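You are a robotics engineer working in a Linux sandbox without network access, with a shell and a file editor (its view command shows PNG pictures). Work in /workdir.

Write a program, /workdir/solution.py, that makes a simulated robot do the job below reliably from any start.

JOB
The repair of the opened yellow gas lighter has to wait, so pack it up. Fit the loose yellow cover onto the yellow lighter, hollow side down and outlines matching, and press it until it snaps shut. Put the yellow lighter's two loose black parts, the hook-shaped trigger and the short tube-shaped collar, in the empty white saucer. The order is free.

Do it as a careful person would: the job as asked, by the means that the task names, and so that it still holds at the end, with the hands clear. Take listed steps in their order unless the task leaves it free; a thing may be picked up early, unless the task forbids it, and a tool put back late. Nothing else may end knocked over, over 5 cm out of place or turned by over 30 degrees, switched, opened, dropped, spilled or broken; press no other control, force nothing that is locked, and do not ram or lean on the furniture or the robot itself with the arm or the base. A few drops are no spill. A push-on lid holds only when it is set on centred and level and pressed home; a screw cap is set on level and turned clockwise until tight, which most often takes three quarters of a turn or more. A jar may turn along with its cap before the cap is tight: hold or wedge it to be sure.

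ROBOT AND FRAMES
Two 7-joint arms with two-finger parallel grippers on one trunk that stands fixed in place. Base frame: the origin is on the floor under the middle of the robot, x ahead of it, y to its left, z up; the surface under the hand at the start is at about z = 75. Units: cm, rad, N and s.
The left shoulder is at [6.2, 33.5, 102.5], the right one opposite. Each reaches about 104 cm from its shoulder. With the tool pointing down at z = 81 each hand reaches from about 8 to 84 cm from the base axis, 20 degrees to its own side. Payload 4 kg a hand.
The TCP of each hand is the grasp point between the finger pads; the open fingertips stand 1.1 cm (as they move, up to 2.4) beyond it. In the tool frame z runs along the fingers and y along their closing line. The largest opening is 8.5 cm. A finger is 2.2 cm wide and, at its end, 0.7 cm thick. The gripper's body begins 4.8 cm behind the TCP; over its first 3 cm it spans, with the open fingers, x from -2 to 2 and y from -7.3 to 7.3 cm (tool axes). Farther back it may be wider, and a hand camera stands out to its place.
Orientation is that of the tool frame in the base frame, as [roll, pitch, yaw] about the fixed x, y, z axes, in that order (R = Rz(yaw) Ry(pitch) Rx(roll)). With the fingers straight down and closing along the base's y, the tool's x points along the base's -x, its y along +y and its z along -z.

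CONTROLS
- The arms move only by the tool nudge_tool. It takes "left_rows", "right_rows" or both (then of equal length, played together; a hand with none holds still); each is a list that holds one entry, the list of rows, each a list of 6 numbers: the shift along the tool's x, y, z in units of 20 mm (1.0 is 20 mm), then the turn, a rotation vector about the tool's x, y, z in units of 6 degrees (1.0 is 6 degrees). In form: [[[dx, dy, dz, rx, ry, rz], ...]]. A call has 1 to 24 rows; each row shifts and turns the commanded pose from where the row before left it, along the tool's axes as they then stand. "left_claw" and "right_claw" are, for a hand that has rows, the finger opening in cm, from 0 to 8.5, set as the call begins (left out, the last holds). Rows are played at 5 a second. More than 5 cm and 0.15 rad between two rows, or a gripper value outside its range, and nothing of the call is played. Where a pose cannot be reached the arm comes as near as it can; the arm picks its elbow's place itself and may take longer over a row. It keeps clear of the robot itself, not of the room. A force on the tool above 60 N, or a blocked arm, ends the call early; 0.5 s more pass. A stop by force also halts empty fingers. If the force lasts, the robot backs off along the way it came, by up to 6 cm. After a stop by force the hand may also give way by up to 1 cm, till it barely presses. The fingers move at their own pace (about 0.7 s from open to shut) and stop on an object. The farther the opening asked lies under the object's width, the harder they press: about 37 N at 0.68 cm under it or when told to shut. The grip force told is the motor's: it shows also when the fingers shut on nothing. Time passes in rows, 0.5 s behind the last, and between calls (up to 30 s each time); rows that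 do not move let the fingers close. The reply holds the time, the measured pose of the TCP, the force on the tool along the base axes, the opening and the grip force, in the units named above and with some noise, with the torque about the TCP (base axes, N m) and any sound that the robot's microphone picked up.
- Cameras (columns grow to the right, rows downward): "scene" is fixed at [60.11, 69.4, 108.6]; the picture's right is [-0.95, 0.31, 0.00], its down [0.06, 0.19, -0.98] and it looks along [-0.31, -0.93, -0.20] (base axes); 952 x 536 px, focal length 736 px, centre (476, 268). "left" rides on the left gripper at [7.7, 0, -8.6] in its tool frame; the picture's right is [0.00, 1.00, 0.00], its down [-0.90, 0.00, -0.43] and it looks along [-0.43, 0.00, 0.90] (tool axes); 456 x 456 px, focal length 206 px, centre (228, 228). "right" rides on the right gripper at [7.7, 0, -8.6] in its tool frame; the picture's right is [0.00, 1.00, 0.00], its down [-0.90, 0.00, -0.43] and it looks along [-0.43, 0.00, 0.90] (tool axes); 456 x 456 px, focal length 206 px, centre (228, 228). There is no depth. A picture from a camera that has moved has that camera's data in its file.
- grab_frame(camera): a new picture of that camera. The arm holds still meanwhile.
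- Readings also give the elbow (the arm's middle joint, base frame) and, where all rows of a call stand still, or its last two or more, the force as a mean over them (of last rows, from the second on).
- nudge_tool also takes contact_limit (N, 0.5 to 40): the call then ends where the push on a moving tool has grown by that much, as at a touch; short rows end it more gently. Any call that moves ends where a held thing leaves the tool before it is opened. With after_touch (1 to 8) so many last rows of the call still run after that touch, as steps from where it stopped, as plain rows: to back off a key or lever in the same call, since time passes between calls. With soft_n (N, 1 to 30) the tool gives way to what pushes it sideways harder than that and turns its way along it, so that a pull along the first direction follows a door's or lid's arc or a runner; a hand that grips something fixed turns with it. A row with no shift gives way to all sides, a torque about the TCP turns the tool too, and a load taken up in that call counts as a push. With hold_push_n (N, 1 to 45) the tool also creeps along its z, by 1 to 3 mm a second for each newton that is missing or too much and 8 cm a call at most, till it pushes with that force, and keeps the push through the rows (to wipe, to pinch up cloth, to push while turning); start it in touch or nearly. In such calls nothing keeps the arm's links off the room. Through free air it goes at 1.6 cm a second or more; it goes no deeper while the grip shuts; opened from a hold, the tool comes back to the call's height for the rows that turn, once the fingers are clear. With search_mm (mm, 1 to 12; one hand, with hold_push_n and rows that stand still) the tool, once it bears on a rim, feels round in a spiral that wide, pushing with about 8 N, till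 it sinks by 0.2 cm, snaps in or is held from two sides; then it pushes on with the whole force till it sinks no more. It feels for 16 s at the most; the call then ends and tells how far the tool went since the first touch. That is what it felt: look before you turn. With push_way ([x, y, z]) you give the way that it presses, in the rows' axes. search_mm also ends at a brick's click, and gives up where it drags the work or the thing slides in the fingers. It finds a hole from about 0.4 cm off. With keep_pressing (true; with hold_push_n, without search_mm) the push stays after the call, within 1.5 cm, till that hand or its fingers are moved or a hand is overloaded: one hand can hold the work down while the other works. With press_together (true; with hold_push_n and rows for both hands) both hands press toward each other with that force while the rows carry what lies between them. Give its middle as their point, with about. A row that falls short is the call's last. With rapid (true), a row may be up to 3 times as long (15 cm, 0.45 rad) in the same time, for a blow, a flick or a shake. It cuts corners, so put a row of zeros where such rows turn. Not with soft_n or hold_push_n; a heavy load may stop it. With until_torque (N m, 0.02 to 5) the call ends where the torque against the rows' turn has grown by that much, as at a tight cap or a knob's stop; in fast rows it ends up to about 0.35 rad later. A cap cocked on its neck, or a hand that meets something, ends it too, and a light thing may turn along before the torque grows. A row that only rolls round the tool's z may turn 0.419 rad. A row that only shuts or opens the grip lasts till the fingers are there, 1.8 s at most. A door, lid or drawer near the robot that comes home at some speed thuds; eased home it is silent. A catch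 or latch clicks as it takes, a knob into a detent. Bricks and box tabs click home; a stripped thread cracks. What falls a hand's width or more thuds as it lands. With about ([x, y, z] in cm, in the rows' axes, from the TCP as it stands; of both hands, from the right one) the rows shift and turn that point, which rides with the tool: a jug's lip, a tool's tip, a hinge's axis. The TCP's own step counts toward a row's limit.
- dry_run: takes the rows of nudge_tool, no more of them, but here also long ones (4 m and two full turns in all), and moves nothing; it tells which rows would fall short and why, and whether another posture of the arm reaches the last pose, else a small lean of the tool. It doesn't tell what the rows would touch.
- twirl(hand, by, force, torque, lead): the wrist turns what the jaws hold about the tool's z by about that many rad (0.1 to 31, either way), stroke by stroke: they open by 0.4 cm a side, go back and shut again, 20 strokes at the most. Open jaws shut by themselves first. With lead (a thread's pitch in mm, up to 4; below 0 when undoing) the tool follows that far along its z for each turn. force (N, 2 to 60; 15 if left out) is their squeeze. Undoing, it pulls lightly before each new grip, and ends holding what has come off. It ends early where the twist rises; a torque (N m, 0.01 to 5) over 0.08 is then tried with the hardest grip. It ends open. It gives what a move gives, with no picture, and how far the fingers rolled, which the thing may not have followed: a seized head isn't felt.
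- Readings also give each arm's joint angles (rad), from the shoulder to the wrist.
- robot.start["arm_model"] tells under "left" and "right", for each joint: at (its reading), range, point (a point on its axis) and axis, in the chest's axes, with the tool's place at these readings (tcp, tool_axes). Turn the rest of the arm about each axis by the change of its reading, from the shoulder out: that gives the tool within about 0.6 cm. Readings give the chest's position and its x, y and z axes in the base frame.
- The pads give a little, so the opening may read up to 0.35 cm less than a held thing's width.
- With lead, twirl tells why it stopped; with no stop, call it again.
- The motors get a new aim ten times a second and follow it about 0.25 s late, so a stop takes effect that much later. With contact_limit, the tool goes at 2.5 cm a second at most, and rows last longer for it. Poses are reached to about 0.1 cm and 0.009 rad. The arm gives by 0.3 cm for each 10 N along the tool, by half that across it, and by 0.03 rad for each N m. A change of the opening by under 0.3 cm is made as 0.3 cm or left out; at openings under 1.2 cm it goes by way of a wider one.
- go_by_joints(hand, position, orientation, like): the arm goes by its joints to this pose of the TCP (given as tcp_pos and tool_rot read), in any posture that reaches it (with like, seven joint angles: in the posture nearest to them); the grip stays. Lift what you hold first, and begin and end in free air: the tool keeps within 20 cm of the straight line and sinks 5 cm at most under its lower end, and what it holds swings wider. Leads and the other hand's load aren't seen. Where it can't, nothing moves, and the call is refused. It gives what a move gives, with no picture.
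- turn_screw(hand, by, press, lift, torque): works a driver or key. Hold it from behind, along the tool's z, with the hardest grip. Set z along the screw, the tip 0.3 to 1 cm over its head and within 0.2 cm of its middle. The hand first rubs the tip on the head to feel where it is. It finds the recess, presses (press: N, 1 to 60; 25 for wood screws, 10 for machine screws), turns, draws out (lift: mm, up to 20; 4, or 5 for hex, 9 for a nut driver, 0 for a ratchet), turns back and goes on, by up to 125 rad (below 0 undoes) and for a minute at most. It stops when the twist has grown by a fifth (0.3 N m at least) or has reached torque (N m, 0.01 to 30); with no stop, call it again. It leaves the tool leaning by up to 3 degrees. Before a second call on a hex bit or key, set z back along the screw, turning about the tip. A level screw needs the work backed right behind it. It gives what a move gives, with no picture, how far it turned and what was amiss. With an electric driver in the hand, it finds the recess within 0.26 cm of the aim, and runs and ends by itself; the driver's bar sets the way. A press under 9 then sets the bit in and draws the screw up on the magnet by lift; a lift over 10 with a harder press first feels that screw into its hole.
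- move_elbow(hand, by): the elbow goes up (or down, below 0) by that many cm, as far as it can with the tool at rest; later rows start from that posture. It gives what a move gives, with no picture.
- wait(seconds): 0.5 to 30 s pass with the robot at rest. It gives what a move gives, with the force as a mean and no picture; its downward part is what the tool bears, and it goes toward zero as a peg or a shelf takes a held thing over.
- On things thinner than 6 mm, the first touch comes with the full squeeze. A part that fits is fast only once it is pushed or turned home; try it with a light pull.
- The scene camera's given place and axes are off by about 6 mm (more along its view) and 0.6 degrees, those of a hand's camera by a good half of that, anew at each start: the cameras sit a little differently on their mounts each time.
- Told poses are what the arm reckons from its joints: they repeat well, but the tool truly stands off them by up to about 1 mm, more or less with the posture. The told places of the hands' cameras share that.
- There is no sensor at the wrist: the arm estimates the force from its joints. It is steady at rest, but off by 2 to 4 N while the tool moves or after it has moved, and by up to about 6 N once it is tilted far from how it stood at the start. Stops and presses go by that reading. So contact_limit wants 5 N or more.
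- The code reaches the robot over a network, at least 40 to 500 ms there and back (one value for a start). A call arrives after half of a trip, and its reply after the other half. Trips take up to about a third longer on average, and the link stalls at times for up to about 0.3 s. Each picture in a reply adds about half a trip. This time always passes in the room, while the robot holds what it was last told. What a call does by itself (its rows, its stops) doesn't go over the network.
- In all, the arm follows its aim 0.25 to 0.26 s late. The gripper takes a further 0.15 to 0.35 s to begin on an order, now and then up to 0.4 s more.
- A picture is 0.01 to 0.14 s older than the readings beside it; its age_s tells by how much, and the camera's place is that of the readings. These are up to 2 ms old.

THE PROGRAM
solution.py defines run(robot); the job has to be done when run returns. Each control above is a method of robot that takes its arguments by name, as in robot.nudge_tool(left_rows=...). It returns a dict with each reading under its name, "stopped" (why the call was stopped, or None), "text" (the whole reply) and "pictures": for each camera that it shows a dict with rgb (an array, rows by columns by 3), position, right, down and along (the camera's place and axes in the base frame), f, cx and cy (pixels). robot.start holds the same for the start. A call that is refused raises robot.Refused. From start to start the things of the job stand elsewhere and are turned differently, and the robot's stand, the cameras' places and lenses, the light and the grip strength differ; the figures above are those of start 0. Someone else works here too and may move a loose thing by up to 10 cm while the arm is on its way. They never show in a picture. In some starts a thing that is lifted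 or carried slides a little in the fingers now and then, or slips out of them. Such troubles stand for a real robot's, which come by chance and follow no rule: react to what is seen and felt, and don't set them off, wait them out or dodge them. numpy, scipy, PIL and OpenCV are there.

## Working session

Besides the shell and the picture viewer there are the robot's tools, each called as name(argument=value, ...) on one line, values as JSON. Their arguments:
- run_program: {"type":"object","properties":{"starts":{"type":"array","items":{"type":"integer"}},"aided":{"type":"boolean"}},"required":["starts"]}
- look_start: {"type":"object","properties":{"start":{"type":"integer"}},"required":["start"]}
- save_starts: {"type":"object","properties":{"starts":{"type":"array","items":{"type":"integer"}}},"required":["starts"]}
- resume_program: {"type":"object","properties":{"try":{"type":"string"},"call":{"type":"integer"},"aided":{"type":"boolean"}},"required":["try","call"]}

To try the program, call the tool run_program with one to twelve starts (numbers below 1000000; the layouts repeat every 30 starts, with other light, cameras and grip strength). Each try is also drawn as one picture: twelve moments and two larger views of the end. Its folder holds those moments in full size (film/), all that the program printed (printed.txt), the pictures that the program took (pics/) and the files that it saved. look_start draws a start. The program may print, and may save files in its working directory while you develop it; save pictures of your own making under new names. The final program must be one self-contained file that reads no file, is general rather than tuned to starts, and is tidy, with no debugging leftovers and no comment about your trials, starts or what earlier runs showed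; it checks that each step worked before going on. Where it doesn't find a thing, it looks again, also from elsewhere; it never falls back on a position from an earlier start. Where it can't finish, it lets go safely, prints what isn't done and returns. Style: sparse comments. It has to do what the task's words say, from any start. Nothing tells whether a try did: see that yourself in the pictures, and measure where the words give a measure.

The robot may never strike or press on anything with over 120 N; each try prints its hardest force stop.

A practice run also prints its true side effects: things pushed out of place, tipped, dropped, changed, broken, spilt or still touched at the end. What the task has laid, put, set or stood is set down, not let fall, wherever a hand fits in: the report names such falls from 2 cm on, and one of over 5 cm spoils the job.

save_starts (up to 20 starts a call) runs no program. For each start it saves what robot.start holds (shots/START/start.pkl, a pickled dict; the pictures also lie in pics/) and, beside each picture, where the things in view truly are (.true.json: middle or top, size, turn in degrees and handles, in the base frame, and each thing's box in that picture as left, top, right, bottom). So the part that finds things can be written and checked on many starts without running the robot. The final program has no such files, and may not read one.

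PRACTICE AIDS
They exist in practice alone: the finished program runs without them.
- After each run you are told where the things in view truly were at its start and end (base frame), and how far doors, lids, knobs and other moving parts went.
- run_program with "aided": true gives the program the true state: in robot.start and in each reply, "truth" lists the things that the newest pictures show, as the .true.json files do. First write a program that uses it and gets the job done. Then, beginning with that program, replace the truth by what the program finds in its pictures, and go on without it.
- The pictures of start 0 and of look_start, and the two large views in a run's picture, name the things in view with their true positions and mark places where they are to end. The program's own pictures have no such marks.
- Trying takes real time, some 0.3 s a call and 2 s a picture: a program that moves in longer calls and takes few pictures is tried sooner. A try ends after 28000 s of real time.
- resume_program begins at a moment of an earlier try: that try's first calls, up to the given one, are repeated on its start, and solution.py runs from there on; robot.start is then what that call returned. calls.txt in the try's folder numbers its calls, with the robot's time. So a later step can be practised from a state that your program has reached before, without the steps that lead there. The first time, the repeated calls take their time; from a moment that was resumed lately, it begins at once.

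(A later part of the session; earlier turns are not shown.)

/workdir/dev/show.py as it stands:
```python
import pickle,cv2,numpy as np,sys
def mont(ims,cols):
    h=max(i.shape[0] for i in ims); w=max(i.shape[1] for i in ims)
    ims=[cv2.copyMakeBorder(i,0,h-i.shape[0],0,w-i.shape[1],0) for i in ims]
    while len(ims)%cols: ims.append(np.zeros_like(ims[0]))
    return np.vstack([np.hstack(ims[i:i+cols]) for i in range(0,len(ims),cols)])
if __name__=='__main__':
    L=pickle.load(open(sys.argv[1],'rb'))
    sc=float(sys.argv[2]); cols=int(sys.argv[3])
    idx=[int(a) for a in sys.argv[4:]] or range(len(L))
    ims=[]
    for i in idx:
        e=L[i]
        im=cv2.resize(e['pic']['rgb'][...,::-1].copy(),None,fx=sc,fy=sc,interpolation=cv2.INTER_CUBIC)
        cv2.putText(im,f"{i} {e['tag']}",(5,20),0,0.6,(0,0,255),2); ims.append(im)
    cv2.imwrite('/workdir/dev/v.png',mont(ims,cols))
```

View /workdir/dev/v.png

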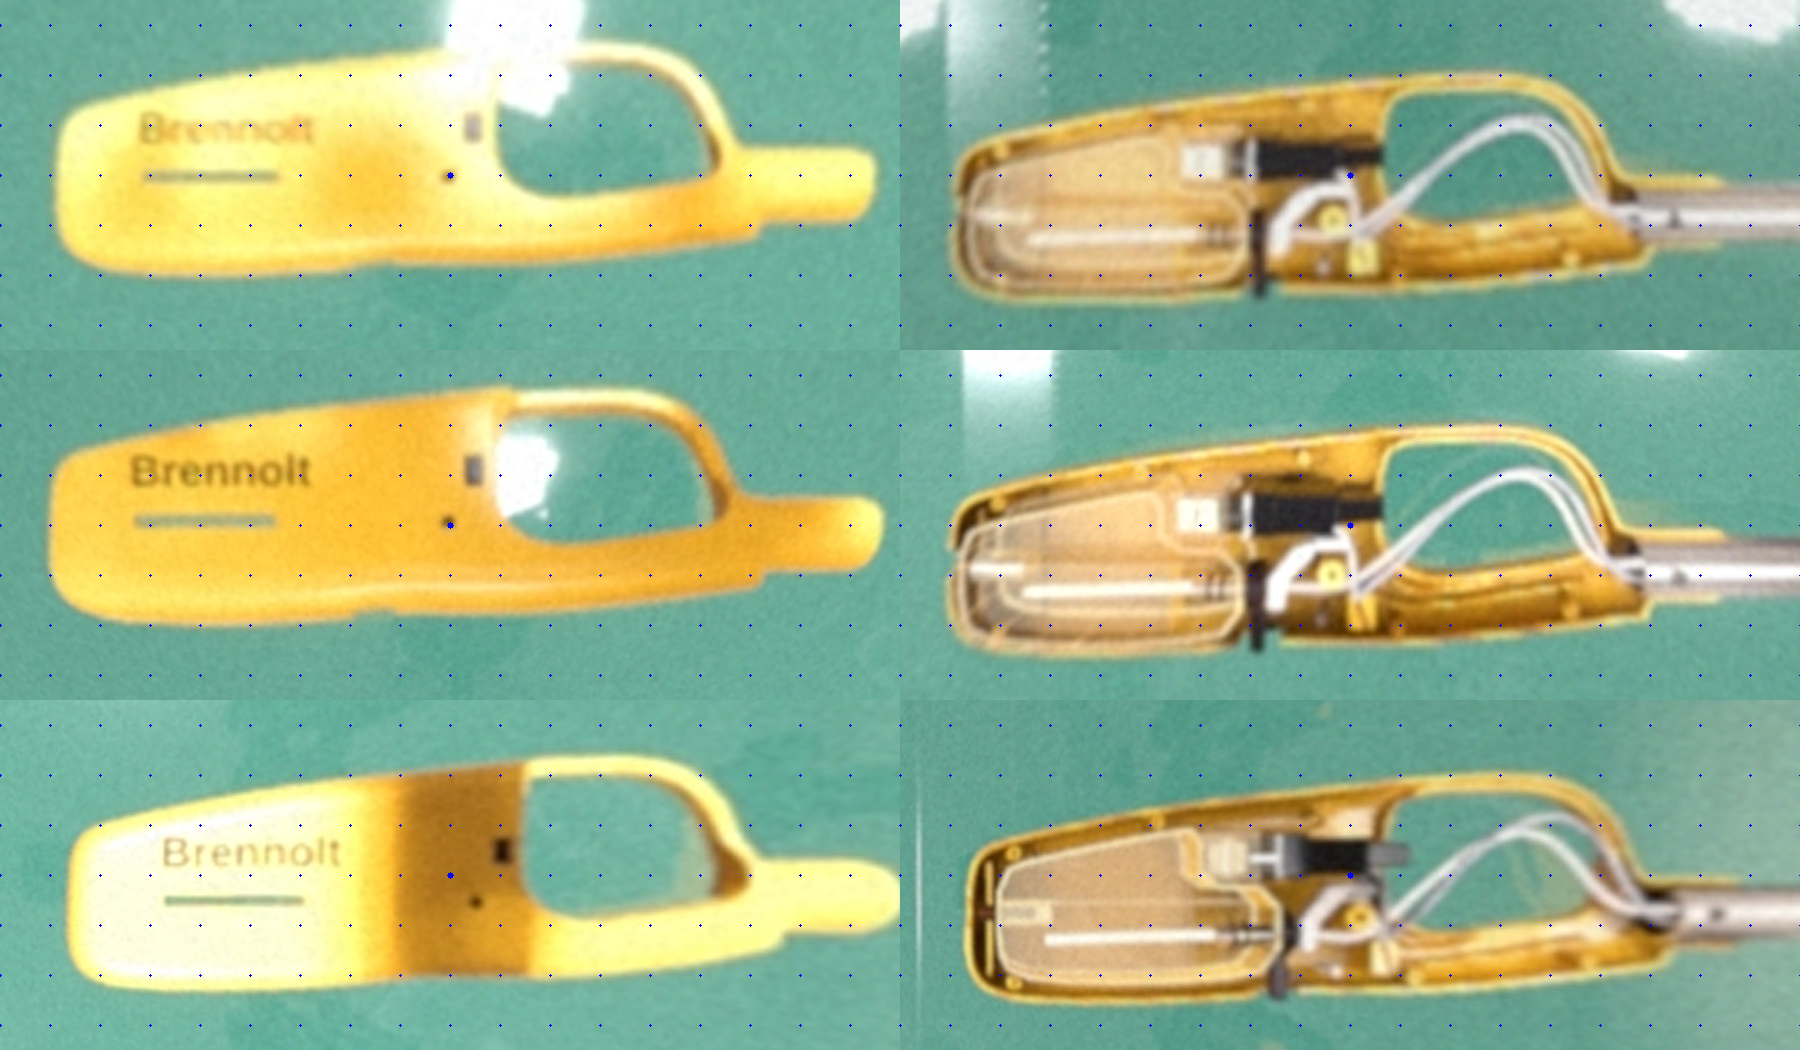

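```bash
cd /workdir; cat > dev/lib0.py <<'E'
import numpy as np, pickle, cv2
from scipy.spatial.transform import Rotation as Rot

def down(yaw):
    return Rot.from_euler('z', yaw).as_matrix() @ np.diag([-1., 1., -1.])

class Bot:
    def __init__(s, robot):
        s.r = robot; s.last = robot.start; s.log=[]
        s.cmd={h:s.pose(h) for h in ('left','right')}
    def pose(s, h):
        return np.array(s.last[h+'_tcp_pos'], float), Rot.from_euler('xyz', s.last[h+'_tool_rot']).as_matrix()
    def rows(s, h, p, R, step=3.0, turn=0.14):
        p0, R0 = s.cmd[h]
        rv = Rot.from_matrix(R0.T @ R).as_rotvec()
        n = int(max(1, np.ceil(np.linalg.norm(p-p0)/step), np.ceil(np.linalg.norm(rv)/turn)))
        out=[]
        for i in range(n):
            Ri = R0 @ Rot.from_rotvec(rv*i/n).as_matrix()
            out.append([*map(float,Ri.T @ (p-p0)/n/2), *map(float,rv/n/np.radians(6))])
        return out
    def report(s,h,tag):
        q,Q=s.pose(h); p,R=s.cmd[h]
        extra=[l for l in s.last['text'].split('\n') if not l.startswith(('left','right','chest','time'))]
        print(tag,h,np.round(q,2),'err',np.round(q-p,2),np.round(Rot.from_matrix(Q@R.T).as_rotvec(),3),'F',s.last[h+'_contact_force'],'open',s.last[h+'_opening'],s.last[h+'_finger_force'],'t',s.last['time'],[e[:200] for e in extra if not e.startswith('truth')])
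    def move(s, h, p=None, R=None, claw=None, step=3.0, turn=0.14, still=0, **kw):
        p=s.cmd[h][0] if p is None else np.array(p,float)
        if R is None: R=s.cmd[h][1]
        rows=s.rows(h,p,R,step,turn)+[[0.]*6]*still
        s.cmd[h]=(p,R)
        for i in range(0,len(rows),24):
            a={h+'_rows':[rows[i:i+24]]}
            if claw is not None: a[h+'_claw']=claw
            s.last=s.r.nudge_tool(**a,**kw)
            if s.last['stopped']: break
        s.report(h,'move')
        if s.last['stopped'] or 'hold_push_n' in kw: s.cmd[h]=s.pose(h)
        return s.last
    def snap(s,h,tag):
        r=s.r.grab_frame(camera=h)
        pic=r['pictures'][h]
        s.log.append(dict(tag=tag,hand=h,pic=pic,reply={k:v for k,v in r.items() if k!='pictures'}, last={k:v for k,v in s.last.items() if k!='pictures'}))
        s.truth={t['name']:t for t in r.get('truth',[])}
        return pic
    def save(s):
        pickle.dump(s.log,open('log.pkl','wb'))
E
cp dev/lib0.py solution.py; cat >> solution.py <<'E'

def run(robot):
    b=Bot(robot); h='left'
    T={t['name']:t for t in robot.start['truth']}
    c=np.array(T['lighter cover']['centre']); l=np.array(T['gas lighter']['centre'])
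    P=np.array([c[0]-7,c[1]+12,80.])
    b.move(h,P,down(0))
    b.move(h,still=2)
    for i in range(3):
        q,Q=b.pose(h); p,R=b.cmd[h]
        b.move(h,p+(P-q),down(0)@Q.T@R)
        q,Q=b.pose(h); print('   res',np.round(q-P,3),np.round(Rot.from_matrix(Q@down(0).T).as_rotvec(),4))
    for op in (8.5,7,6,5,4,3,2,1.2,0):
        b.move(h,[P[0],P[1],78.2],down(0),claw=op,still=4)
        b.move(h,[P[0],P[1],75.5],step=0.12,contact_limit=5)
        b.last=robot.wait(seconds=0.5); b.report(h,'wait')
        if op in (8.5,4,0): b.snap(h,f'table{op}')
        b.move(h,[P[0],P[1],78.2])
    b.move(h,[P[0],P[1],84],claw=8.5)
    b.save()
E
```

```text
(no output)
```

run_program(starts=[0], aided=true)

```text
start 0: the program ran to its end; ended at 76 s after 45 calls; force stops 0; side effects: none; picture: runs/004_start0/film.png
truly, at the start (base frame, cm): gas lighter middle [38.1, -4.5, 75.7], turned 0.0 degrees; lighter trigger middle [35.8, -18.5, 75.4], turned -128.0 degrees; parts saucer middle [38.7, -46.5, 76.0], turned -93.0 degrees; lighter collar middle [69.0, -16.6, 75.9], turned -174.0 degrees; ignition wire middle [35.5, -4.2, 76.1]; yellow lighter igniter button middle [32.7, -3.9, 75.9], slid to -0.0 (shut 0.0, open 0.4); gas hose middle [34.8, -4.5, 75.6]; lighter cover middle [37.5, 8.7, 75.5], turned -90.0 degrees; can cap middle [75.0, -58.0, 91.1], turned 110.0 degrees; nozzle insulator middle [58.7, -10.5, 75.4], turned -62.0 degrees; candle snuffer middle [53.6, -66.6, 76.6], turned -78.0 degrees; lace mat middle [65.0, -5.0, 75.0], its own corners [[52.6, 12.3, 75.0], [52.6, -22.3, 75.0], [77.4, -22.3, 75.0], [77.4, 12.3, 75.0]], 100% lying open; butane can middle [75.0, -58.0, 82.8], turned 110.0 degrees; tape roll middle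 [62.2, 19.5, 76.3], turned -70.0 degrees; small screwdriver middle [62.5, -15.7, 75.8], turned 51.0 degrees; sponge middle [63.0, -71.0, 76.6]
truly, at the end (base frame, cm): gas lighter middle [38.1, -4.5, 75.7], turned 0.0 degrees; lighter trigger middle [35.8, -18.5, 75.4], turned -128.0 degrees; parts saucer middle [38.7, -46.5, 76.0], turned -93.0 degrees; lighter collar middle [69.0, -16.6, 75.9], turned -174.0 degrees; lighter cover middle [37.5, 8.7, 75.5], turned -90.0 degrees; yellow lighter igniter button middle [32.7, -3.9, 75.9], slid to -0.0 (shut 0.0, open 0.4); ignition wire middle [35.5, -4.2, 76.1]; gas hose middle [34.8, -4.5, 75.6]; tweezers middle [55.5, 32.6, 75.4], turned -8.0 degrees; pliers middle [54.8, 41.3, 75.8], turned -22.0 degrees; can cap middle [75.0, -58.0, 91.1], turned 110.0 degrees; candle snuffer middle [53.6, -66.6, 76.6], turned -78.0 degrees; butane can middle [75.0, -58.0, 82.8], turned 110.0 degrees; nozzle insulator middle [58.7, -10.5, 75.4], turned -62.0 degrees; small screwdriver middle [62.5, -15.7, 75.8], turned 51.0 degrees; lace mat middle [65.0, -5.0, 75.0], its own corners [[52.6, 12.3, 75.0], [52.6, -22.3, 75.0], [77.4, -22.3, 75.0], [77.4, 12.3, 75.0]], 100% lying open
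truly, parts that move: yellow lighter igniter button slides from 0 (shut) to 4 (open) mm: -0 at the start, -0 to -0 on the way, -0 at the end; tweezer arm turns from 0 (shut) to 4 (open) degrees: -0 at the start, -0 to -0 on the way, -0 at the end
1.3, 0.0] open 3.04 0.1 t 48.6 []
move left [30.52 20.66 77.35] err [ 0.02 -0.04  1.85] [-0.002  0.002  0.006] F [1.0, -1.1, 1.4] open 3.04 0.0 t 51.2 ["stopped in row 9 (left hand): the force on the tool changed by as much as was asked; the commanded pose now lies on the row's line, as far along as the tool got"]
wait left [30.53 20.66 77.36] err [0.01 0.   0.01] [0. 0. 0.] F [0.6, -0.9, 1.4] open 3.04 0.0 t 52.5 []
move left [30.52 20.7  78.18] err [ 0.02  0.   -0.02] [0. 0. 0.] F [1.1, -1.5, 0.2] open 3.04 0.2 t 53.5 []
move left [30.5  20.7  78.17] err [ 0.    0.   -0.03] [-0.002  0.002 -0.004] F [1.1, -1.0, 0.9] open 2.05 0.1 t 55.4 []
move left [30.5  20.7  77.39] err [0.   0.   1.89] [-0.002  0.002 -0.004] F [-1.7, 0.1, 2.3] open 2.05 0.1 t 57.8 ["stopped in row 8 (left hand): the force on the tool changed by as much as was asked; the commanded pose now lies on the row's line, as far along as the tool got"]
wait left [30.52 20.7  77.39] err [0.02 0.   0.  ] [0. 0. 0.] F [-1.6, 0.3, 1.9] open 2.05 0.1 t 59.1 []
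move left [30.52 20.7  78.21] err [0.02 0.   0.01] [0. 0. 0.] F [-0.8, 0.2, 0.2] open 2.05 0.0 t 60.2 []
move left [30.53 20.68 78.2 ] err [ 0.03 -0.02  0.  ] [ 0.007 -0.002  0.006] F [-0.8, -2.1, 1.6] open 1.23 0.0 t 62.0 []
move left [30.47 20.69 77.44] err [-0.03 -0.01  1.94] [0.007 0.    0.006] F [0.1, 0.6, 2.4] open 1.23 0.1 t 64.5 ["stopped in row 9 (left hand): the force on the tool changed by as much as was asked; the commanded pose now lies on the row's line, as far along as the tool got"]
wait left [30.47 20.7  77.44] err [0.   0.01 0.  ] [0. 0. 0.] F [0.0, 0.8, 1.9] open 1.23 0.0 t 65.9 []
move left [30.57 20.71 78.2 ] err [0.07 0.01 0.  ] [ 0.    -0.002 -0.   ] F [-0.6, -1.8, -2.3] open 1.23 0.0 t 66.9 []
move left [30.52 20.73 78.18] err [ 0.02  0.03 -0.02] [-0.002  0.002 -0.004] F [-0.5, -1.3, 0.2] open 0.0 26.8 t 68.7 []
move left [30.58 20.7  77.39] err [0.08 0.   1.89] [-0.002  0.002 -0.004] F [-0.9, -2.0, 1.5] open 0.0 27.1 t 71.3 ["stopped in row 9 (left hand): the force on the tool changed by as much as was asked; the commanded pose now lies on the row's line, as far along as the tool got"]
wait left [30.59 20.69 77.39] err [ 0.01 -0.01  0.  ] [0. 0. 0.] F [-0.8, -1.9, 1.3] open 0.0 26.0 t 72.6 []
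move left [30.43 20.71 78.2 ] err [-0.07  0.01  0.  ] [0. 0. 0.] F [-1.0, 0.3, -0.2] open 0.0 26.2 t 74.1 []
move left [30.37 20.76 83.99] err [-0.13  0.06 -0.01] [-0.004 -0.004  0.   ] F [0.4, -0.1, -0.1] open 8.51 0.1 t 75.8 []
```

```bash
cd /workdir; cat $(ls -d runs/* | tail -1)/printed.txt
```

```text
move left [30.45 20.67 79.91] err [-0.05 -0.03 -0.09] [-0.004  0.    -0.004] F [0.7, -0.3, 1.2] open 8.51 0.0 t 2.9 []
move left [30.45 20.67 79.94] err [-0.05 -0.03 -0.06] [-0.002 -0.001 -0.004] F [0.0, -0.9, 1.1] open 8.51 0.2 t 4.3 []
move left [30.46 20.77 80.06] err [-0.09  0.04  0.  ] [-0.003 -0.003  0.001] F [-0.2, 0.9, -0.8] open 8.51 0.2 t 5.3 []
   res [-0.04  0.07  0.06] [-0.0016 -0.002   0.0046]
move left [30.58 20.74 79.95] err [-0.01  0.08 -0.05] [-0.002  0.004 -0.003] F [2.0, -1.9, 0.1] open 8.51 0.1 t 6.3 []
   res [ 0.08  0.04 -0.05] [ 0.0016  0.007  -0.0036]
move left [30.46 20.7  80.02] err [-0.05  0.08 -0.03] [-0.003  0.002  0.003] F [-0.3, -1.0, -0.8] open 8.51 0.0 t 7.4 []
   res [-0.04  0.    0.02] [-0.0016 -0.002   0.0056]
move left [30.39 20.75 78.19] err [-0.11  0.05 -0.01] [-0.002 -0.002  0.006] F [-0.9, -0.5, 0.1] open 8.51 0.0 t 9.2 []
move left [30.47 20.68 76.07] err [-0.03 -0.02  0.57] [-0.002 -0.     0.006] F [-1.3, -1.5, 1.1] open 8.51 0.1 t 13.9 ["stopped in row 20 (left hand): the force on the tool changed by as much as was asked; the commanded pose now lies on the row's line, as far along as the tool got"]
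wait left [30.48 20.67 76.07] err [ 0.01 -0.01  0.  ] [ 0.    -0.002  0.   ] F [-1.4, -1.6, 0.8] open 8.51 0.0 t 15.3 []
move left [30.49 20.75 78.22] err [-0.01  0.05  0.02] [ 0.    -0.002  0.   ] F [-0.5, -1.3, 0.2] open 8.51 0.0 t 16.8 []
move left [30.47 20.74 78.25] err [-0.03  0.04  0.05] [-0.002 -0.002 -0.004] F [-0.1, -0.6, 0.2] open 7.04 0.1 t 18.6 []
move left [30.52 20.75 76.62] err [0.02 0.05 1.12] [-0.002 -0.002 -0.002] F [-0.5, -1.4, 1.2] open 7.04 0.1 t 22.4 ["stopped in row 15 (left hand): the force on the tool changed by as much as was asked; the commanded pose now lies on the row's line, as far along as the tool got"]
wait left [30.52 20.75 76.62] err [0. 0. 0.] [-0.    -0.    -0.002] F [-0.3, -1.4, 1.1] open 7.04 0.1 t 23.7 []
move left [30.46 20.73 78.17] err [-0.04  0.03 -0.03] [-0.    -0.001 -0.002] F [0.5, -0.4, -0.2] open 7.04 0.0 t 24.8 []
move left [30.48 20.7  78.18] err [-0.02  0.   -0.02] [ 0.001  0.005 -0.002] F [0.0, -0.9, -0.1] open 6.05 0.1 t 26.6 []
move left [30.48 20.75 76.9 ] err [-0.02  0.05  1.4 ] [-0.     0.007 -0.004] F [0.4, -0.5, 2.5] open 6.05 0.0 t 30.0 ["stopped in row 13 (left hand): the force on the tool changed by as much as was asked; the commanded pose now lies on the row's line, as far along as the tool got"]
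wait left [30.49 20.74 76.9 ] err [ 0.01 -0.01  0.  ] [0. 0. 0.] F [0.4, -0.3, 2.3] open 6.05 0.1 t 31.3 []
move left [30.52 20.63 78.2 ] err [ 0.02 -0.07  0.  ] [ 0.001 -0.002 -0.   ] F [0.0, 0.3, -0.6] open 6.05 0.1 t 32.3 []
move left [30.5  20.63 78.18] err [ 0.   -0.07 -0.02] [ 0.008 -0.005 -0.004] F [-1.0, -0.6, -0.5] open 5.04 0.0 t 34.1 []
move left [30.49 20.68 77.1 ] err [-0.01 -0.02  1.6 ] [ 0.006 -0.004 -0.002] F [-0.7, -1.4, 0.7] open 5.04 0.1 t 37.0 ["stopped in row 10 (left hand): the force on the tool changed by as much as was asked; the commanded pose now lies on the row's line, as far along as the tool got"]
wait left [30.49 20.68 77.11] err [0.   0.   0.01] [ 0.002 -0.001 -0.002] F [-0.9, -1.5, 0.3] open 5.04 0.2 t 38.4 []
move left [30.45 20.71 78.18] err [-0.05  0.01 -0.02] [ 0.002 -0.001 -0.002] F [0.4, -0.4, -1.7] open 5.04 0.0 t 39.4 []
move left [30.52 20.71 78.2 ] err [0.02 0.01 0.  ] [-0.002 -0.003 -0.002] F [0.4, -2.2, -0.6] open 4.05 0.1 t 41.2 []
move left [30.47 20.71 77.25] err [-0.03  0.01  1.75] [-0.002 -0.002 -0.002] F [-0.6, -3.0, 1.3] open 4.05 0.1 t 44.0 ["stopped in row 10 (left hand): the force on the tool changed by as much as was asked; the commanded pose now lies on the row's line, as far along as the tool got"]
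wait left [30.47 20.71 77.25] err [0. 0. 0.] [-0.    -0.001 -0.   ] F [-0.7, -3.0, 1.1] open 4.05 0.0 t 45.3 []
move left [30.5  20.67 78.21] err [ 0.   -0.03  0.01] [-0.    -0.001 -0.   ] F [0.1, -2.0, -1.2] open 4.05 0.0 t 46.8 []
move left [30.51 20.65 78.2 ] err [ 0.01 -0.05  0.  ] [0.    0.002 0.006] F [1.1, -1.3, 0.0] open 3.04 0.1 t 48.6 []
move left [30.52 20.66 77.35] err [ 0.02 -0.04  1.85] [-0.002  0.002  0.006] F [1.0, -1.1, 1.4] open 3.04 0.0 t 51.2 ["stopped in row 9 (left hand): the force on the tool changed by as much as was asked; the commanded pose now lies on the row's line, as far along as the tool got"]
wait left [30.53 20.66 77.36] err [0.01 0.   0.01] [0. 0. 0.] F [0.6, -0.9, 1.4] open 3.04 0.0 t 52.5 []
move left [30.52 20.7  78.18] err [ 0.02  0.   -0.02] [0. 0. 0.] F [1.1, -1.5, 0.2] open 3.04 0.2 t 53.5 []
move left [30.5  20.7  78.17] err [ 0.    0.   -0.03] [-0.002  0.002 -0.004] F [1.1, -1.0, 0.9] open 2.05 0.1 t 55.4 []
move left [30.5  20.7  77.39] err [0.   0.   1.89] [-0.002  0.002 -0.004] F [-1.7, 0.1, 2.3] open 2.05 0.1 t 57.8 ["stopped in row 8 (left hand): the force on the tool changed by as much as was asked; the commanded pose now lies on the row's line, as far along as the tool got"]
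wait left [30.52 20.7  77.39] err [0.02 0.   0.  ] [0. 0. 0.] F [-1.6, 0.3, 1.9] open 2.05 0.1 t 59.1 []
move left [30.52 20.7  78.21] err [0.02 0.   0.01] [0. 0. 0.] F [-0.8, 0.2, 0.2] open 2.05 0.0 t 60.2 []
move left [30.53 20.68 78.2 ] err [ 0.03 -0.02  0.  ] [ 0.007 -0.002  0.006] F [-0.8, -2.1, 1.6] open 1.23 0.0 t 62.0 []
move left [30.47 20.69 77.44] err [-0.03 -0.01  1.94] [0.007 0.    0.006] F [0.1, 0.6, 2.4] open 1.23 0.1 t 64.5 ["stopped in row 9 (left hand): the force on the tool changed by as much as was asked; the commanded pose now lies on the row's line, as far along as the tool got"]
wait left [30.47 20.7  77.44] err [0.   0.01 0.  ] [0. 0. 0.] F [0.0, 0.8, 1.9] open 1.23 0.0 t 65.9 []
move left [30.57 20.71 78.2 ] err [0.07 0.01 0.  ] [ 0.    -0.002 -0.   ] F [-0.6, -1.8, -2.3] open 1.23 0.0 t 66.9 []
move left [30.52 20.73 78.18] err [ 0.02  0.03 -0.02] [-0.002  0.002 -0.004] F [-0.5, -1.3, 0.2] open 0.0 26.8 t 68.7 []
move left [30.58 20.7  77.39] err [0.08 0.   1.89] [-0.002  0.002 -0.004] F [-0.9, -2.0, 1.5] open 0.0 27.1 t 71.3 ["stopped in row 9 (left hand): the force on the tool changed by as much as was asked; the commanded pose now lies on the row's line, as far along as the tool got"]
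wait left [30.59 20.69 77.39] err [ 0.01 -0.01  0.  ] [0. 0. 0.] F [-0.8, -1.9, 1.3] open 0.0 26.0 t 72.6 []
move left [30.43 20.71 78.2 ] err [-0.07  0.01  0.  ] [0. 0. 0.] F [-1.0, 0.3, -0.2] open 0.0 26.2 t 74.1 []
move left [30.37 20.76 83.99] err [-0.13  0.06 -0.01] [-0.004 -0.004  0.   ] F [0.4, -0.1, -0.1] open 8.51 0.1 t 75.8 []
```

```bash
cd /workdir; cp dev/lib0.py solution.py; cat >> solution.py <<'E'

def at(c,yaw,x,y,z):
    return np.array([c[0]+x*np.cos(yaw)-y*np.sin(yaw),c[1]+x*np.sin(yaw)+y*np.cos(yaw),z])
def tell(b):
    for n in ('gas lighter','lighter cover'):
        t=b.truth.get(n); print('    ',n,t and (t['centre'],t['yaw'],t['tilt'],t['foot_top_z']))
def run(robot):
    b=Bot(robot); h='left'
    T={t['name']:t for t in robot.start['truth']}
    c=np.array(T['lighter cover']['centre']); l=np.array(T['gas lighter']['centre'])
    cy=np.radians(T['lighter cover']['yaw']); ly=np.radians(T['gas lighter']['yaw'])
    l=at(l,ly,-5.65,0,0)
    gx,gy=0.4,0.05
    b.move(h,at(c,cy,gx,gy,82),down(cy+np.pi),claw=5.6)
    b.snap(h,'above')
    b.move(h,at(c,cy,gx,gy,77.35),step=1)
    b.snap(h,'at')
    b.move(h,claw=0,still=5)
    b.snap(h,'gripped'); tell(b)
    b.move(h,at(c,cy,gx,gy,81),step=1)
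    b.snap(h,'lifted'); tell(b)
    b.move(h,at(l,ly,gx,gy,81),down(ly+np.pi))
    b.snap(h,'over'); tell(b)
    b.move(h,at(l,ly,gx,gy,79),step=0.5)
    b.snap(h,'near'); tell(b)
    b.move(h,at(l,ly,gx,gy,77.5),step=0.1,contact_limit=6)
    b.snap(h,'touch'); tell(b)
    for f in (8,14,20,26,32,38,44):
        b.move(h,still=8,hold_push_n=f)
        b.snap(h,f'press{f}'); tell(b)
        if 'click' in b.last['text'] or 'snap' in b.last['text']: break
    b.move(h,claw=5.6,still=4)
    b.move(h,at(l,ly,gx,gy,82),step=1)
    b.snap(h,'done'); tell(b)
    b.save()
E
```

```text
(no output)
```

run_program(starts=[4], aided=true)

```text
start 4: the program ran to its end; ended at 32 s after 23 calls; force stops 0; side effects: none; picture: runs/005_start4/film.png
truly, at the start (base frame, cm): gas lighter middle [38.1, 0.5, 75.7], turned 0.0 degrees; lighter trigger middle [28.1, -27.2, 75.4], turned 154.0 degrees; parts saucer middle [31.4, -46.0, 76.0], turned 32.0 degrees; lighter collar middle [69.0, -11.6, 75.9], turned -174.0 degrees; ignition wire middle [35.5, 0.8, 76.1]; gas hose middle [34.8, 0.5, 75.6]; yellow lighter gas lever middle [31.6, 0.1, 76.1], slid to -0.0 (shut 0.0, open 0.4); yellow lighter flame lever middle [30.7, -1.2, 75.9], turned to 0.0 degrees (shut -14.0, open 14.0); lighter cover middle [37.5, 13.7, 75.5], turned -90.0 degrees; nozzle insulator middle [58.7, -5.5, 75.4], turned -62.0 degrees; small screwdriver middle [62.5, -10.7, 75.8], turned 51.0 degrees; can cap middle [75.0, -53.0, 91.1], turned 110.0 degrees; lace mat middle [65.0, 0.0, 75.0], its own corners [[52.6, 17.3, 75.0], [52.6, -17.4, 75.0], [77.4, -17.4, 75.0], [77.4, 17.3, 75.0]], 100% lying open; spare screw middle [61.5, 16.4, 75.2], turned -133.0 degrees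; candle snuffer middle [53.6, -61.7, 76.6], turned -78.0 degrees
truly, at the end (base frame, cm): gas lighter middle [38.1, 0.4, 75.7], turned 0.0 degrees; lighter trigger middle [28.1, -27.2, 75.4], turned 154.0 degrees; parts saucer middle [31.4, -46.0, 76.0], turned 32.0 degrees; lighter collar middle [69.0, -11.6, 75.9], turned -174.0 degrees; lighter cover middle [32.5, 0.5, 76.4], turned 0.0 degrees; yellow lighter igniter button middle [32.7, 1.1, 75.9], slid to -0.0 (shut 0.0, open 0.4); ignition wire middle [35.5, 0.8, 76.1]; gas hose middle [34.8, 0.4, 75.6]; nozzle insulator middle [58.7, -5.5, 75.4], turned -62.0 degrees; small screwdriver middle [62.5, -10.7, 75.8], turned 51.0 degrees; lace mat middle [65.0, 0.0, 75.0], its own corners [[52.6, 17.3, 75.0], [52.6, -17.4, 75.0], [77.4, -17.4, 75.0], [77.4, 17.3, 75.0]], 100% lying open; spare screw middle [61.5, 16.4, 75.2], turned -133.0 degrees; tape roll middle [62.2, 24.5, 76.3], turned -70.0 degrees; case screw middle [71.6, -4.6, 75.2], turned -117.0 degrees; can cap middle [75.0, -53.0, 91.1], turned 110.0 degrees; spare slide catch middle [76.0, 2.4, 75.3], turned 16.0 degrees
truly, parts that move: yellow lighter gas lever slides from 0 (shut) to 4 (open) mm: -0 at the start, -0 to -0 on the way, -0 at the end; yellow lighter flame lever turns from -14 (shut) to 14 (open) degrees: 0 at the start, 0 to 0 on the way, 0 at the end; tweezer arm turns from 0 (shut) to 4 (open) degrees: -0 at the start, -0 to -0 on the way, -0 at the end; yellow lighter igniter button slides from 0 (shut) to 4 (open) mm: -0 at the start, -0 to -0 on the way, -0 at the end
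[-1.4, -1.9, 1.4] open 5.63 0.0 t 5.3 []
move left [37.5  13.29 77.39] err [-0.05 -0.01  0.04] [0.004 0.001 0.004] F [-1.7, -2.8, 1.2] open 4.19 39.3 t 8.2 []
     gas lighter ([38.1, 0.5, 75.7], 0.0, 0, [75.0, 76.5])
     lighter cover ([37.4, 13.6, 75.5], -90.0, 0, [75.0, 75.9])
move left [37.55 13.29 81.06] err [ 0.   -0.01  0.06] [ 0.001 -0.     0.002] F [-0.6, -0.7, 0.0] open 4.19 39.0 t 10.0 []
     gas lighter ([38.1, 0.5, 75.7], 0.0, 0, [75.0, 76.5])
     lighter cover ([37.5, 13.7, 79.1], -90.0, 0, [78.6, 79.5])
move left [32.82  0.6  80.98] err [-0.03  0.05 -0.02] [ 0.002 -0.002  0.   ] F [-0.7, 0.4, -0.3] open 4.19 38.1 t 13.5 []
     gas lighter ([38.1, 0.5, 75.7], 0.0, 0, [75.0, 76.5])
     lighter cover ([32.4, 0.5, 79.0], 0.0, 0, [78.5, 79.5])
move left [32.9   0.59 79.01] err [0.05 0.04 0.01] [ 0.002 -0.002 -0.002] F [-0.4, -2.0, -0.2] open 4.19 39.1 t 15.4 []
     gas lighter ([38.1, 0.5, 75.7], 0.0, 0, [75.0, 76.5])
     lighter cover ([32.5, 0.5, 77.1], -1.0, 0, [76.6, 77.6])
move left [32.86  0.56 78.46] err [0.01 0.01 0.96] [ 0.002 -0.    -0.002] F [-0.3, -0.9, 1.5] open 4.19 39.0 t 18.5 ["stopped in row 10 (left hand): the force on the tool changed by as much as was asked; the commanded pose now lies on the row's line, as far along as the tool got"]
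     gas lighter ([38.1, 0.5, 75.8], 0.0, 0, [75.0, 76.5])
     lighter cover ([32.5, 0.5, 76.5], -1.0, 0, [76.0, 76.9])
move left [32.9   0.55 78.44] err [ 0.04 -0.01 -0.02] [-0.001 -0.002 -0.   ] F [-1.0, -1.2, 7.3] open 4.19 38.8 t 21.4 []
     gas lighter ([38.1, 0.4, 75.7], 0.0, 0, [75.0, 76.5])
     lighter cover ([32.5, 0.5, 76.5], -1.0, 0, [76.0, 76.9])
move left [32.89  0.53 78.42] err [-0.01 -0.02 -0.02] [-0.002 -0.002  0.004] F [-1.0, 0.0, 13.6] open 4.19 38.9 t 24.2 []
     gas lighter ([38.1, 0.4, 75.7], 0.0, 0, [75.0, 76.5])
     lighter cover ([32.5, 0.4, 76.5], 0.0, 0, [76.0, 76.9])
move left [32.85  0.56 78.3 ] err [-0.04  0.03 -0.12] [ 0.001 -0.003  0.   ] F [-3.2, 1.6, 19.7] open 4.19 38.7 t 27.1 ['heard: snap']
     gas lighter ([38.1, 0.4, 75.7], 0.0, 0, [75.0, 76.5])
     lighter cover ([32.5, 0.5, 76.4], 0.0, 0, [75.9, 76.8])
move left [32.82  0.57 78.31] err [-0.03  0.01  0.01] [0. 0. 0.] F [1.3, -1.3, 0.8] open 5.7 0.2 t 30.0 []
move left [32.85  0.57 81.14] err [ 0.    0.02 -0.86] [-0.003  0.009 -0.   ] F [-0.7, -0.7, 0.5] open 5.7 0.1 t 31.5 []
     gas lighter ([38.1, 0.4, 75.7], 0.0, 0, [75.0, 76.5])
     lighter cover ([32.5, 0.5, 76.4], 0.0, 0, [75.9, 76.8])
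```

```bash
cd /workdir; R=$(ls -d runs/* | tail -1); cat $R/printed.txt; python3 dev/show.py $R/log.pkl 1 4
```

```text
move left [37.57 13.37 82.06] err [0.02 0.07 0.06] [0.004 0.002 0.005] F [0.2, -1.8, 0.6] open 5.63 0.0 t 3.2 []
move left [37.56 13.31 77.33] err [ 0.01  0.01 -0.02] [0.004 0.002 0.004] F [-1.4, -1.9, 1.4] open 5.63 0.0 t 5.3 []
move left [37.5  13.29 77.39] err [-0.05 -0.01  0.04] [0.004 0.001 0.004] F [-1.7, -2.8, 1.2] open 4.19 39.3 t 8.2 []
     gas lighter ([38.1, 0.5, 75.7], 0.0, 0, [75.0, 76.5])
     lighter cover ([37.4, 13.6, 75.5], -90.0, 0, [75.0, 75.9])
move left [37.55 13.29 81.06] err [ 0.   -0.01  0.06] [ 0.001 -0.     0.002] F [-0.6, -0.7, 0.0] open 4.19 39.0 t 10.0 []
     gas lighter ([38.1, 0.5, 75.7], 0.0, 0, [75.0, 76.5])
     lighter cover ([37.5, 13.7, 79.1], -90.0, 0, [78.6, 79.5])
move left [32.82  0.6  80.98] err [-0.03  0.05 -0.02] [ 0.002 -0.002  0.   ] F [-0.7, 0.4, -0.3] open 4.19 38.1 t 13.5 []
     gas lighter ([38.1, 0.5, 75.7], 0.0, 0, [75.0, 76.5])
     lighter cover ([32.4, 0.5, 79.0], 0.0, 0, [78.5, 79.5])
move left [32.9   0.59 79.01] err [0.05 0.04 0.01] [ 0.002 -0.002 -0.002] F [-0.4, -2.0, -0.2] open 4.19 39.1 t 15.4 []
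     gas lighter ([38.1, 0.5, 75.7], 0.0, 0, [75.0, 76.5])
     lighter cover ([32.5, 0.5, 77.1], -1.0, 0, [76.6, 77.6])
move left [32.86  0.56 78.46] err [0.01 0.01 0.96] [ 0.002 -0.    -0.002] F [-0.3, -0.9, 1.5] open 4.19 39.0 t 18.5 ["stopped in row 10 (left hand): the force on the tool changed by as much as was asked; the commanded pose now lies on the row's line, as far along as the tool got"]
     gas lighter ([38.1, 0.5, 75.8], 0.0, 0, [75.0, 76.5])
     lighter cover ([32.5, 0.5, 76.5], -1.0, 0, [76.0, 76.9])
move left [32.9   0.55 78.44] err [ 0.04 -0.01 -0.02] [-0.001 -0.002 -0.   ] F [-1.0, -1.2, 7.3] open 4.19 38.8 t 21.4 []
     gas lighter ([38.1, 0.4, 75.7], 0.0, 0, [75.0, 76.5])
     lighter cover ([32.5, 0.5, 76.5], -1.0, 0, [76.0, 76.9])
move left [32.89  0.53 78.42] err [-0.01 -0.02 -0.02] [-0.002 -0.002  0.004] F [-1.0, 0.0, 13.6] open 4.19 38.9 t 24.2 []
     gas lighter ([38.1, 0.4, 75.7], 0.0, 0, [75.0, 76.5])
     lighter cover ([32.5, 0.4, 76.5], 0.0, 0, [76.0, 76.9])
move left [32.85  0.56 78.3 ] err [-0.04  0.03 -0.12] [ 0.001 -0.003  0.   ] F [-3.2, 1.6, 19.7] open 4.19 38.7 t 27.1 ['heard: snap']
     gas lighter ([38.1, 0.4, 75.7], 0.0, 0, [75.0, 76.5])
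     lighter cover ([32.5, 0.5, 76.4], 0.0, 0, [75.9, 76.8])
move left [32.82  0.57 78.31] err [-0.03  0.01  0.01] [0. 0. 0.] F [1.3, -1.3, 0.8] open 5.7 0.2 t 30.0 []
move left [32.85  0.57 81.14] err [ 0.    0.02 -0.86] [-0.003  0.009 -0.   ] F [-0.7, -0.7, 0.5] open 5.7 0.1 t 31.5 []
     gas lighter ([38.1, 0.4, 75.7], 0.0, 0, [75.0, 76.5])
     lighter cover ([32.5, 0.5, 76.4], 0.0, 0, [75.9, 76.8])
```

View /workdir/dev/v.png

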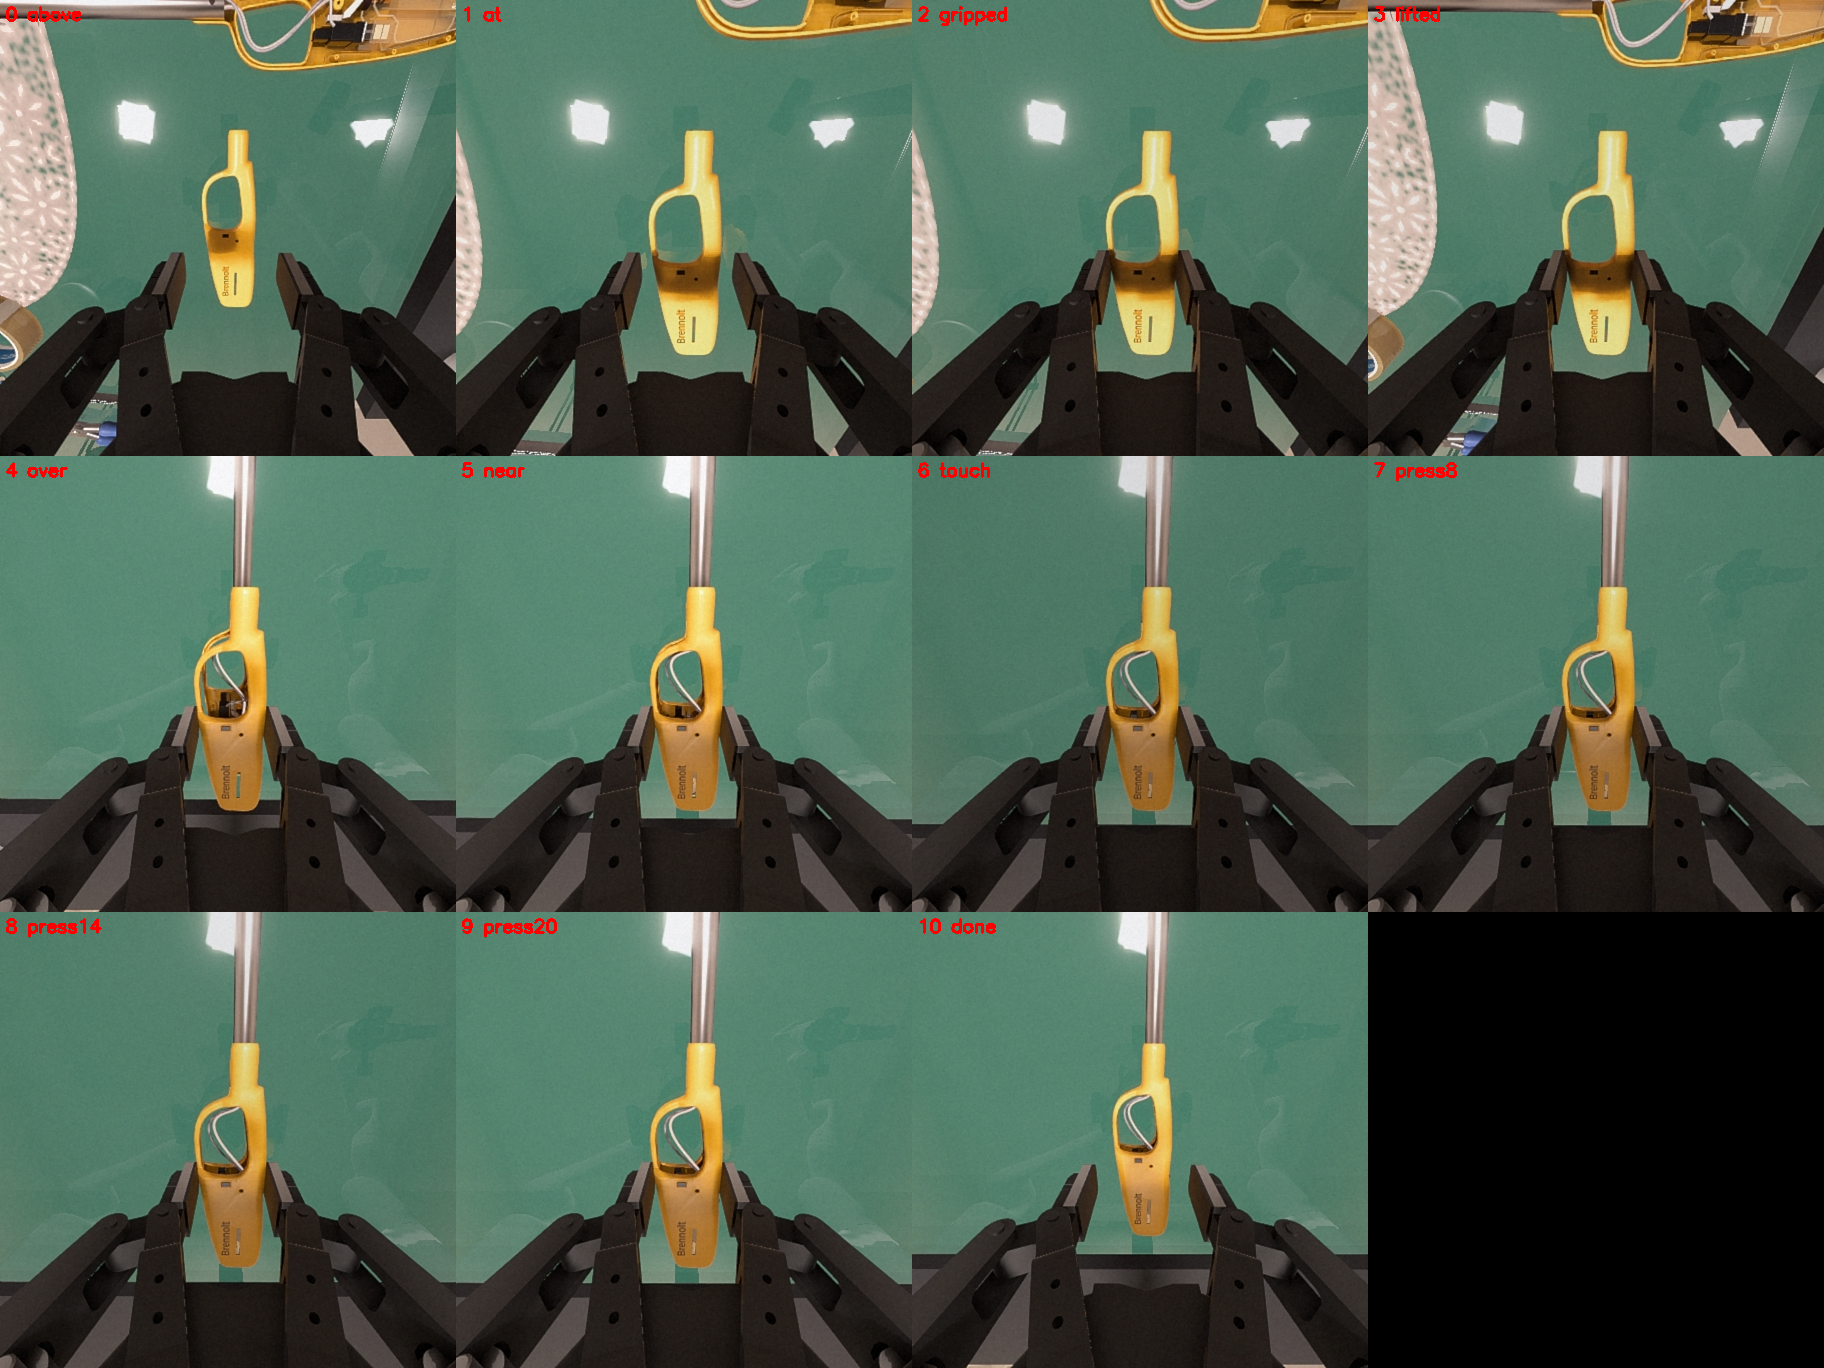

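```bash
cd /workdir; python3 -c "
import pickle
L=pickle.load(open('runs/005_start4/log.pkl','rb'))
print(L[-1]['reply']['text'][:300]); print(L[-2]['last']['text']); print({k:v for k,v in L[-2]['last'].items() if k not in ('truth','text')}.keys())"
cp dev/lib0.py solution.py; cat >> solution.py <<'E'

def at(c,yaw,x,y,z):
    return np.array([c[0]+x*np.cos(yaw)-y*np.sin(yaw),c[1]+x*np.sin(yaw)+y*np.cos(yaw),z])
def tell(b):
    for n in ('gas lighter','lighter cover'):
        t=b.truth.get(n); print('    ',n,t and (t['centre'],t['yaw'],t['tilt'],t['foot_top_z']))
MODES={35.8:(1,0,0),36.4:(-1,0,0),24.5:(0,1,0),34.4:(0,-1,0),28.1:(0,0,1),39.4:(0,0,-1)}
def run(robot):
    b=Bot(robot); h='left'
    T={t['name']:t for t in robot.start['truth']}
    mode=np.array(MODES[T['lighter trigger']['centre'][0]]); print('MODE',mode)
    c=np.array(T['lighter cover']['centre']); l=np.array(T['gas lighter']['centre'])
    cy=np.radians(T['lighter cover']['yaw']); ly=np.radians(T['gas lighter']['yaw'])
    l=at(l,ly,-5.65,0,0)
    gx,gy=0.4,0.0
    b.move('right',[45,-40,105])
    b.move(h,at(c,cy,gx,gy,82),down(cy+np.pi),claw=5.6)
    b.move(h,at(c,cy,gx,gy,77.35),step=1)
    b.move(h,claw=0,still=5)
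    b.move(h,at(c,cy,gx,gy,81),step=1)
    b.move(h,at(l,ly,gx,gy,81),down(ly+np.pi))
    for off in (0.6,0.45,0.35,0.27,0.2,0.13,0.06,0):
        dx,dy,da=mode*off; da=da/5
        b.move(h,at(l,ly,gx+dx,gy+dy,79),down(ly+np.pi+da),step=0.5)
        print('OFFSET',dx,dy,np.degrees(da))
        b.move(h,at(l,ly,gx+dx,gy+dy,77.5),step=0.1,contact_limit=6)
        b.move(h,still=14,hold_push_n=30)
        txt=b.last['text']
        b.snap(h,f'press{off}'); tell(b)
        if 'snap' in txt: break
        b.move(h,b.cmd[h][0]+[0,0,1.5],step=0.3)
        t=b.truth['gas lighter']; ly=np.radians(t['yaw']); l=at(t['centre'],ly,-5.65,0,0)
    b.move(h,claw=5.6,still=4)
    b.move(h,at(l,ly,gx,gy,82),step=1)
    b.snap(h,'done'); tell(b)
    b.save()
E
```

```text
taken
time: 27.1
left_tcp_pos: [32.85, 0.56, 78.3]
left_tool_rot: [-3.142, -0.007, 0.002]
left_contact_force: [-3.2, 1.6, 19.7]
left_mean force: [-2.92, 1.52, 19.27]
left_ft_torque: [0.32, -0.11, 0.13]
left_opening: 4.19
left_finger_force: 38.7
left_joint angles: [1.426, 0.784, 0.826, 1.96, -0.833, 0.773, -0.11]
left_elbow: [11.09, 3.38, 131.89]
right_tcp_pos: [42.72, -33.52, 107.28]
right_tool_rot: [3.141, 0.0, 3.141]
right_contact_force: [0.3, 0.1, -0.5]
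right_mean force: [0.25, 0.15, -0.53]
right_ft_torque: [-0.03, 0.09, 0.1]
right_opening: 8.51
right_finger_force: 0.1
right_joint angles: [-0.981, 0.565, -1.576, 1.593, 0.565, 1.555, 2.534]
right_elbow: [17.31, -51.89, 138.42]
left joints allow a turn about the tool's z of: [5.061, -3.316]
chest position: [-0.03, -0.0, 102.47]
chest axes: [[1.0, 0.0, 0.0003], [0.0, 1.0, -0.0001], [-0.0003, 0.0001, 1.0]]
heard: snap
dict_keys(['stopped', 'time', 'left_tcp_pos', 'left_tool_rot', 'left_contact_force', 'left_mean force', 'left_ft_torque', 'left_opening', 'left_finger_force', 'left_joint angles', 'left_elbow', 'right_tcp_pos', 'right_tool_rot', 'right_contact_force', 'right_mean force', 'right_ft_torque', 'right_opening', 'right_finger_force', 'right_joint angles', 'right_elbow', "left joints allow a turn about the tool's z of", 'chest position', 'chest axes', 'heard'])
```

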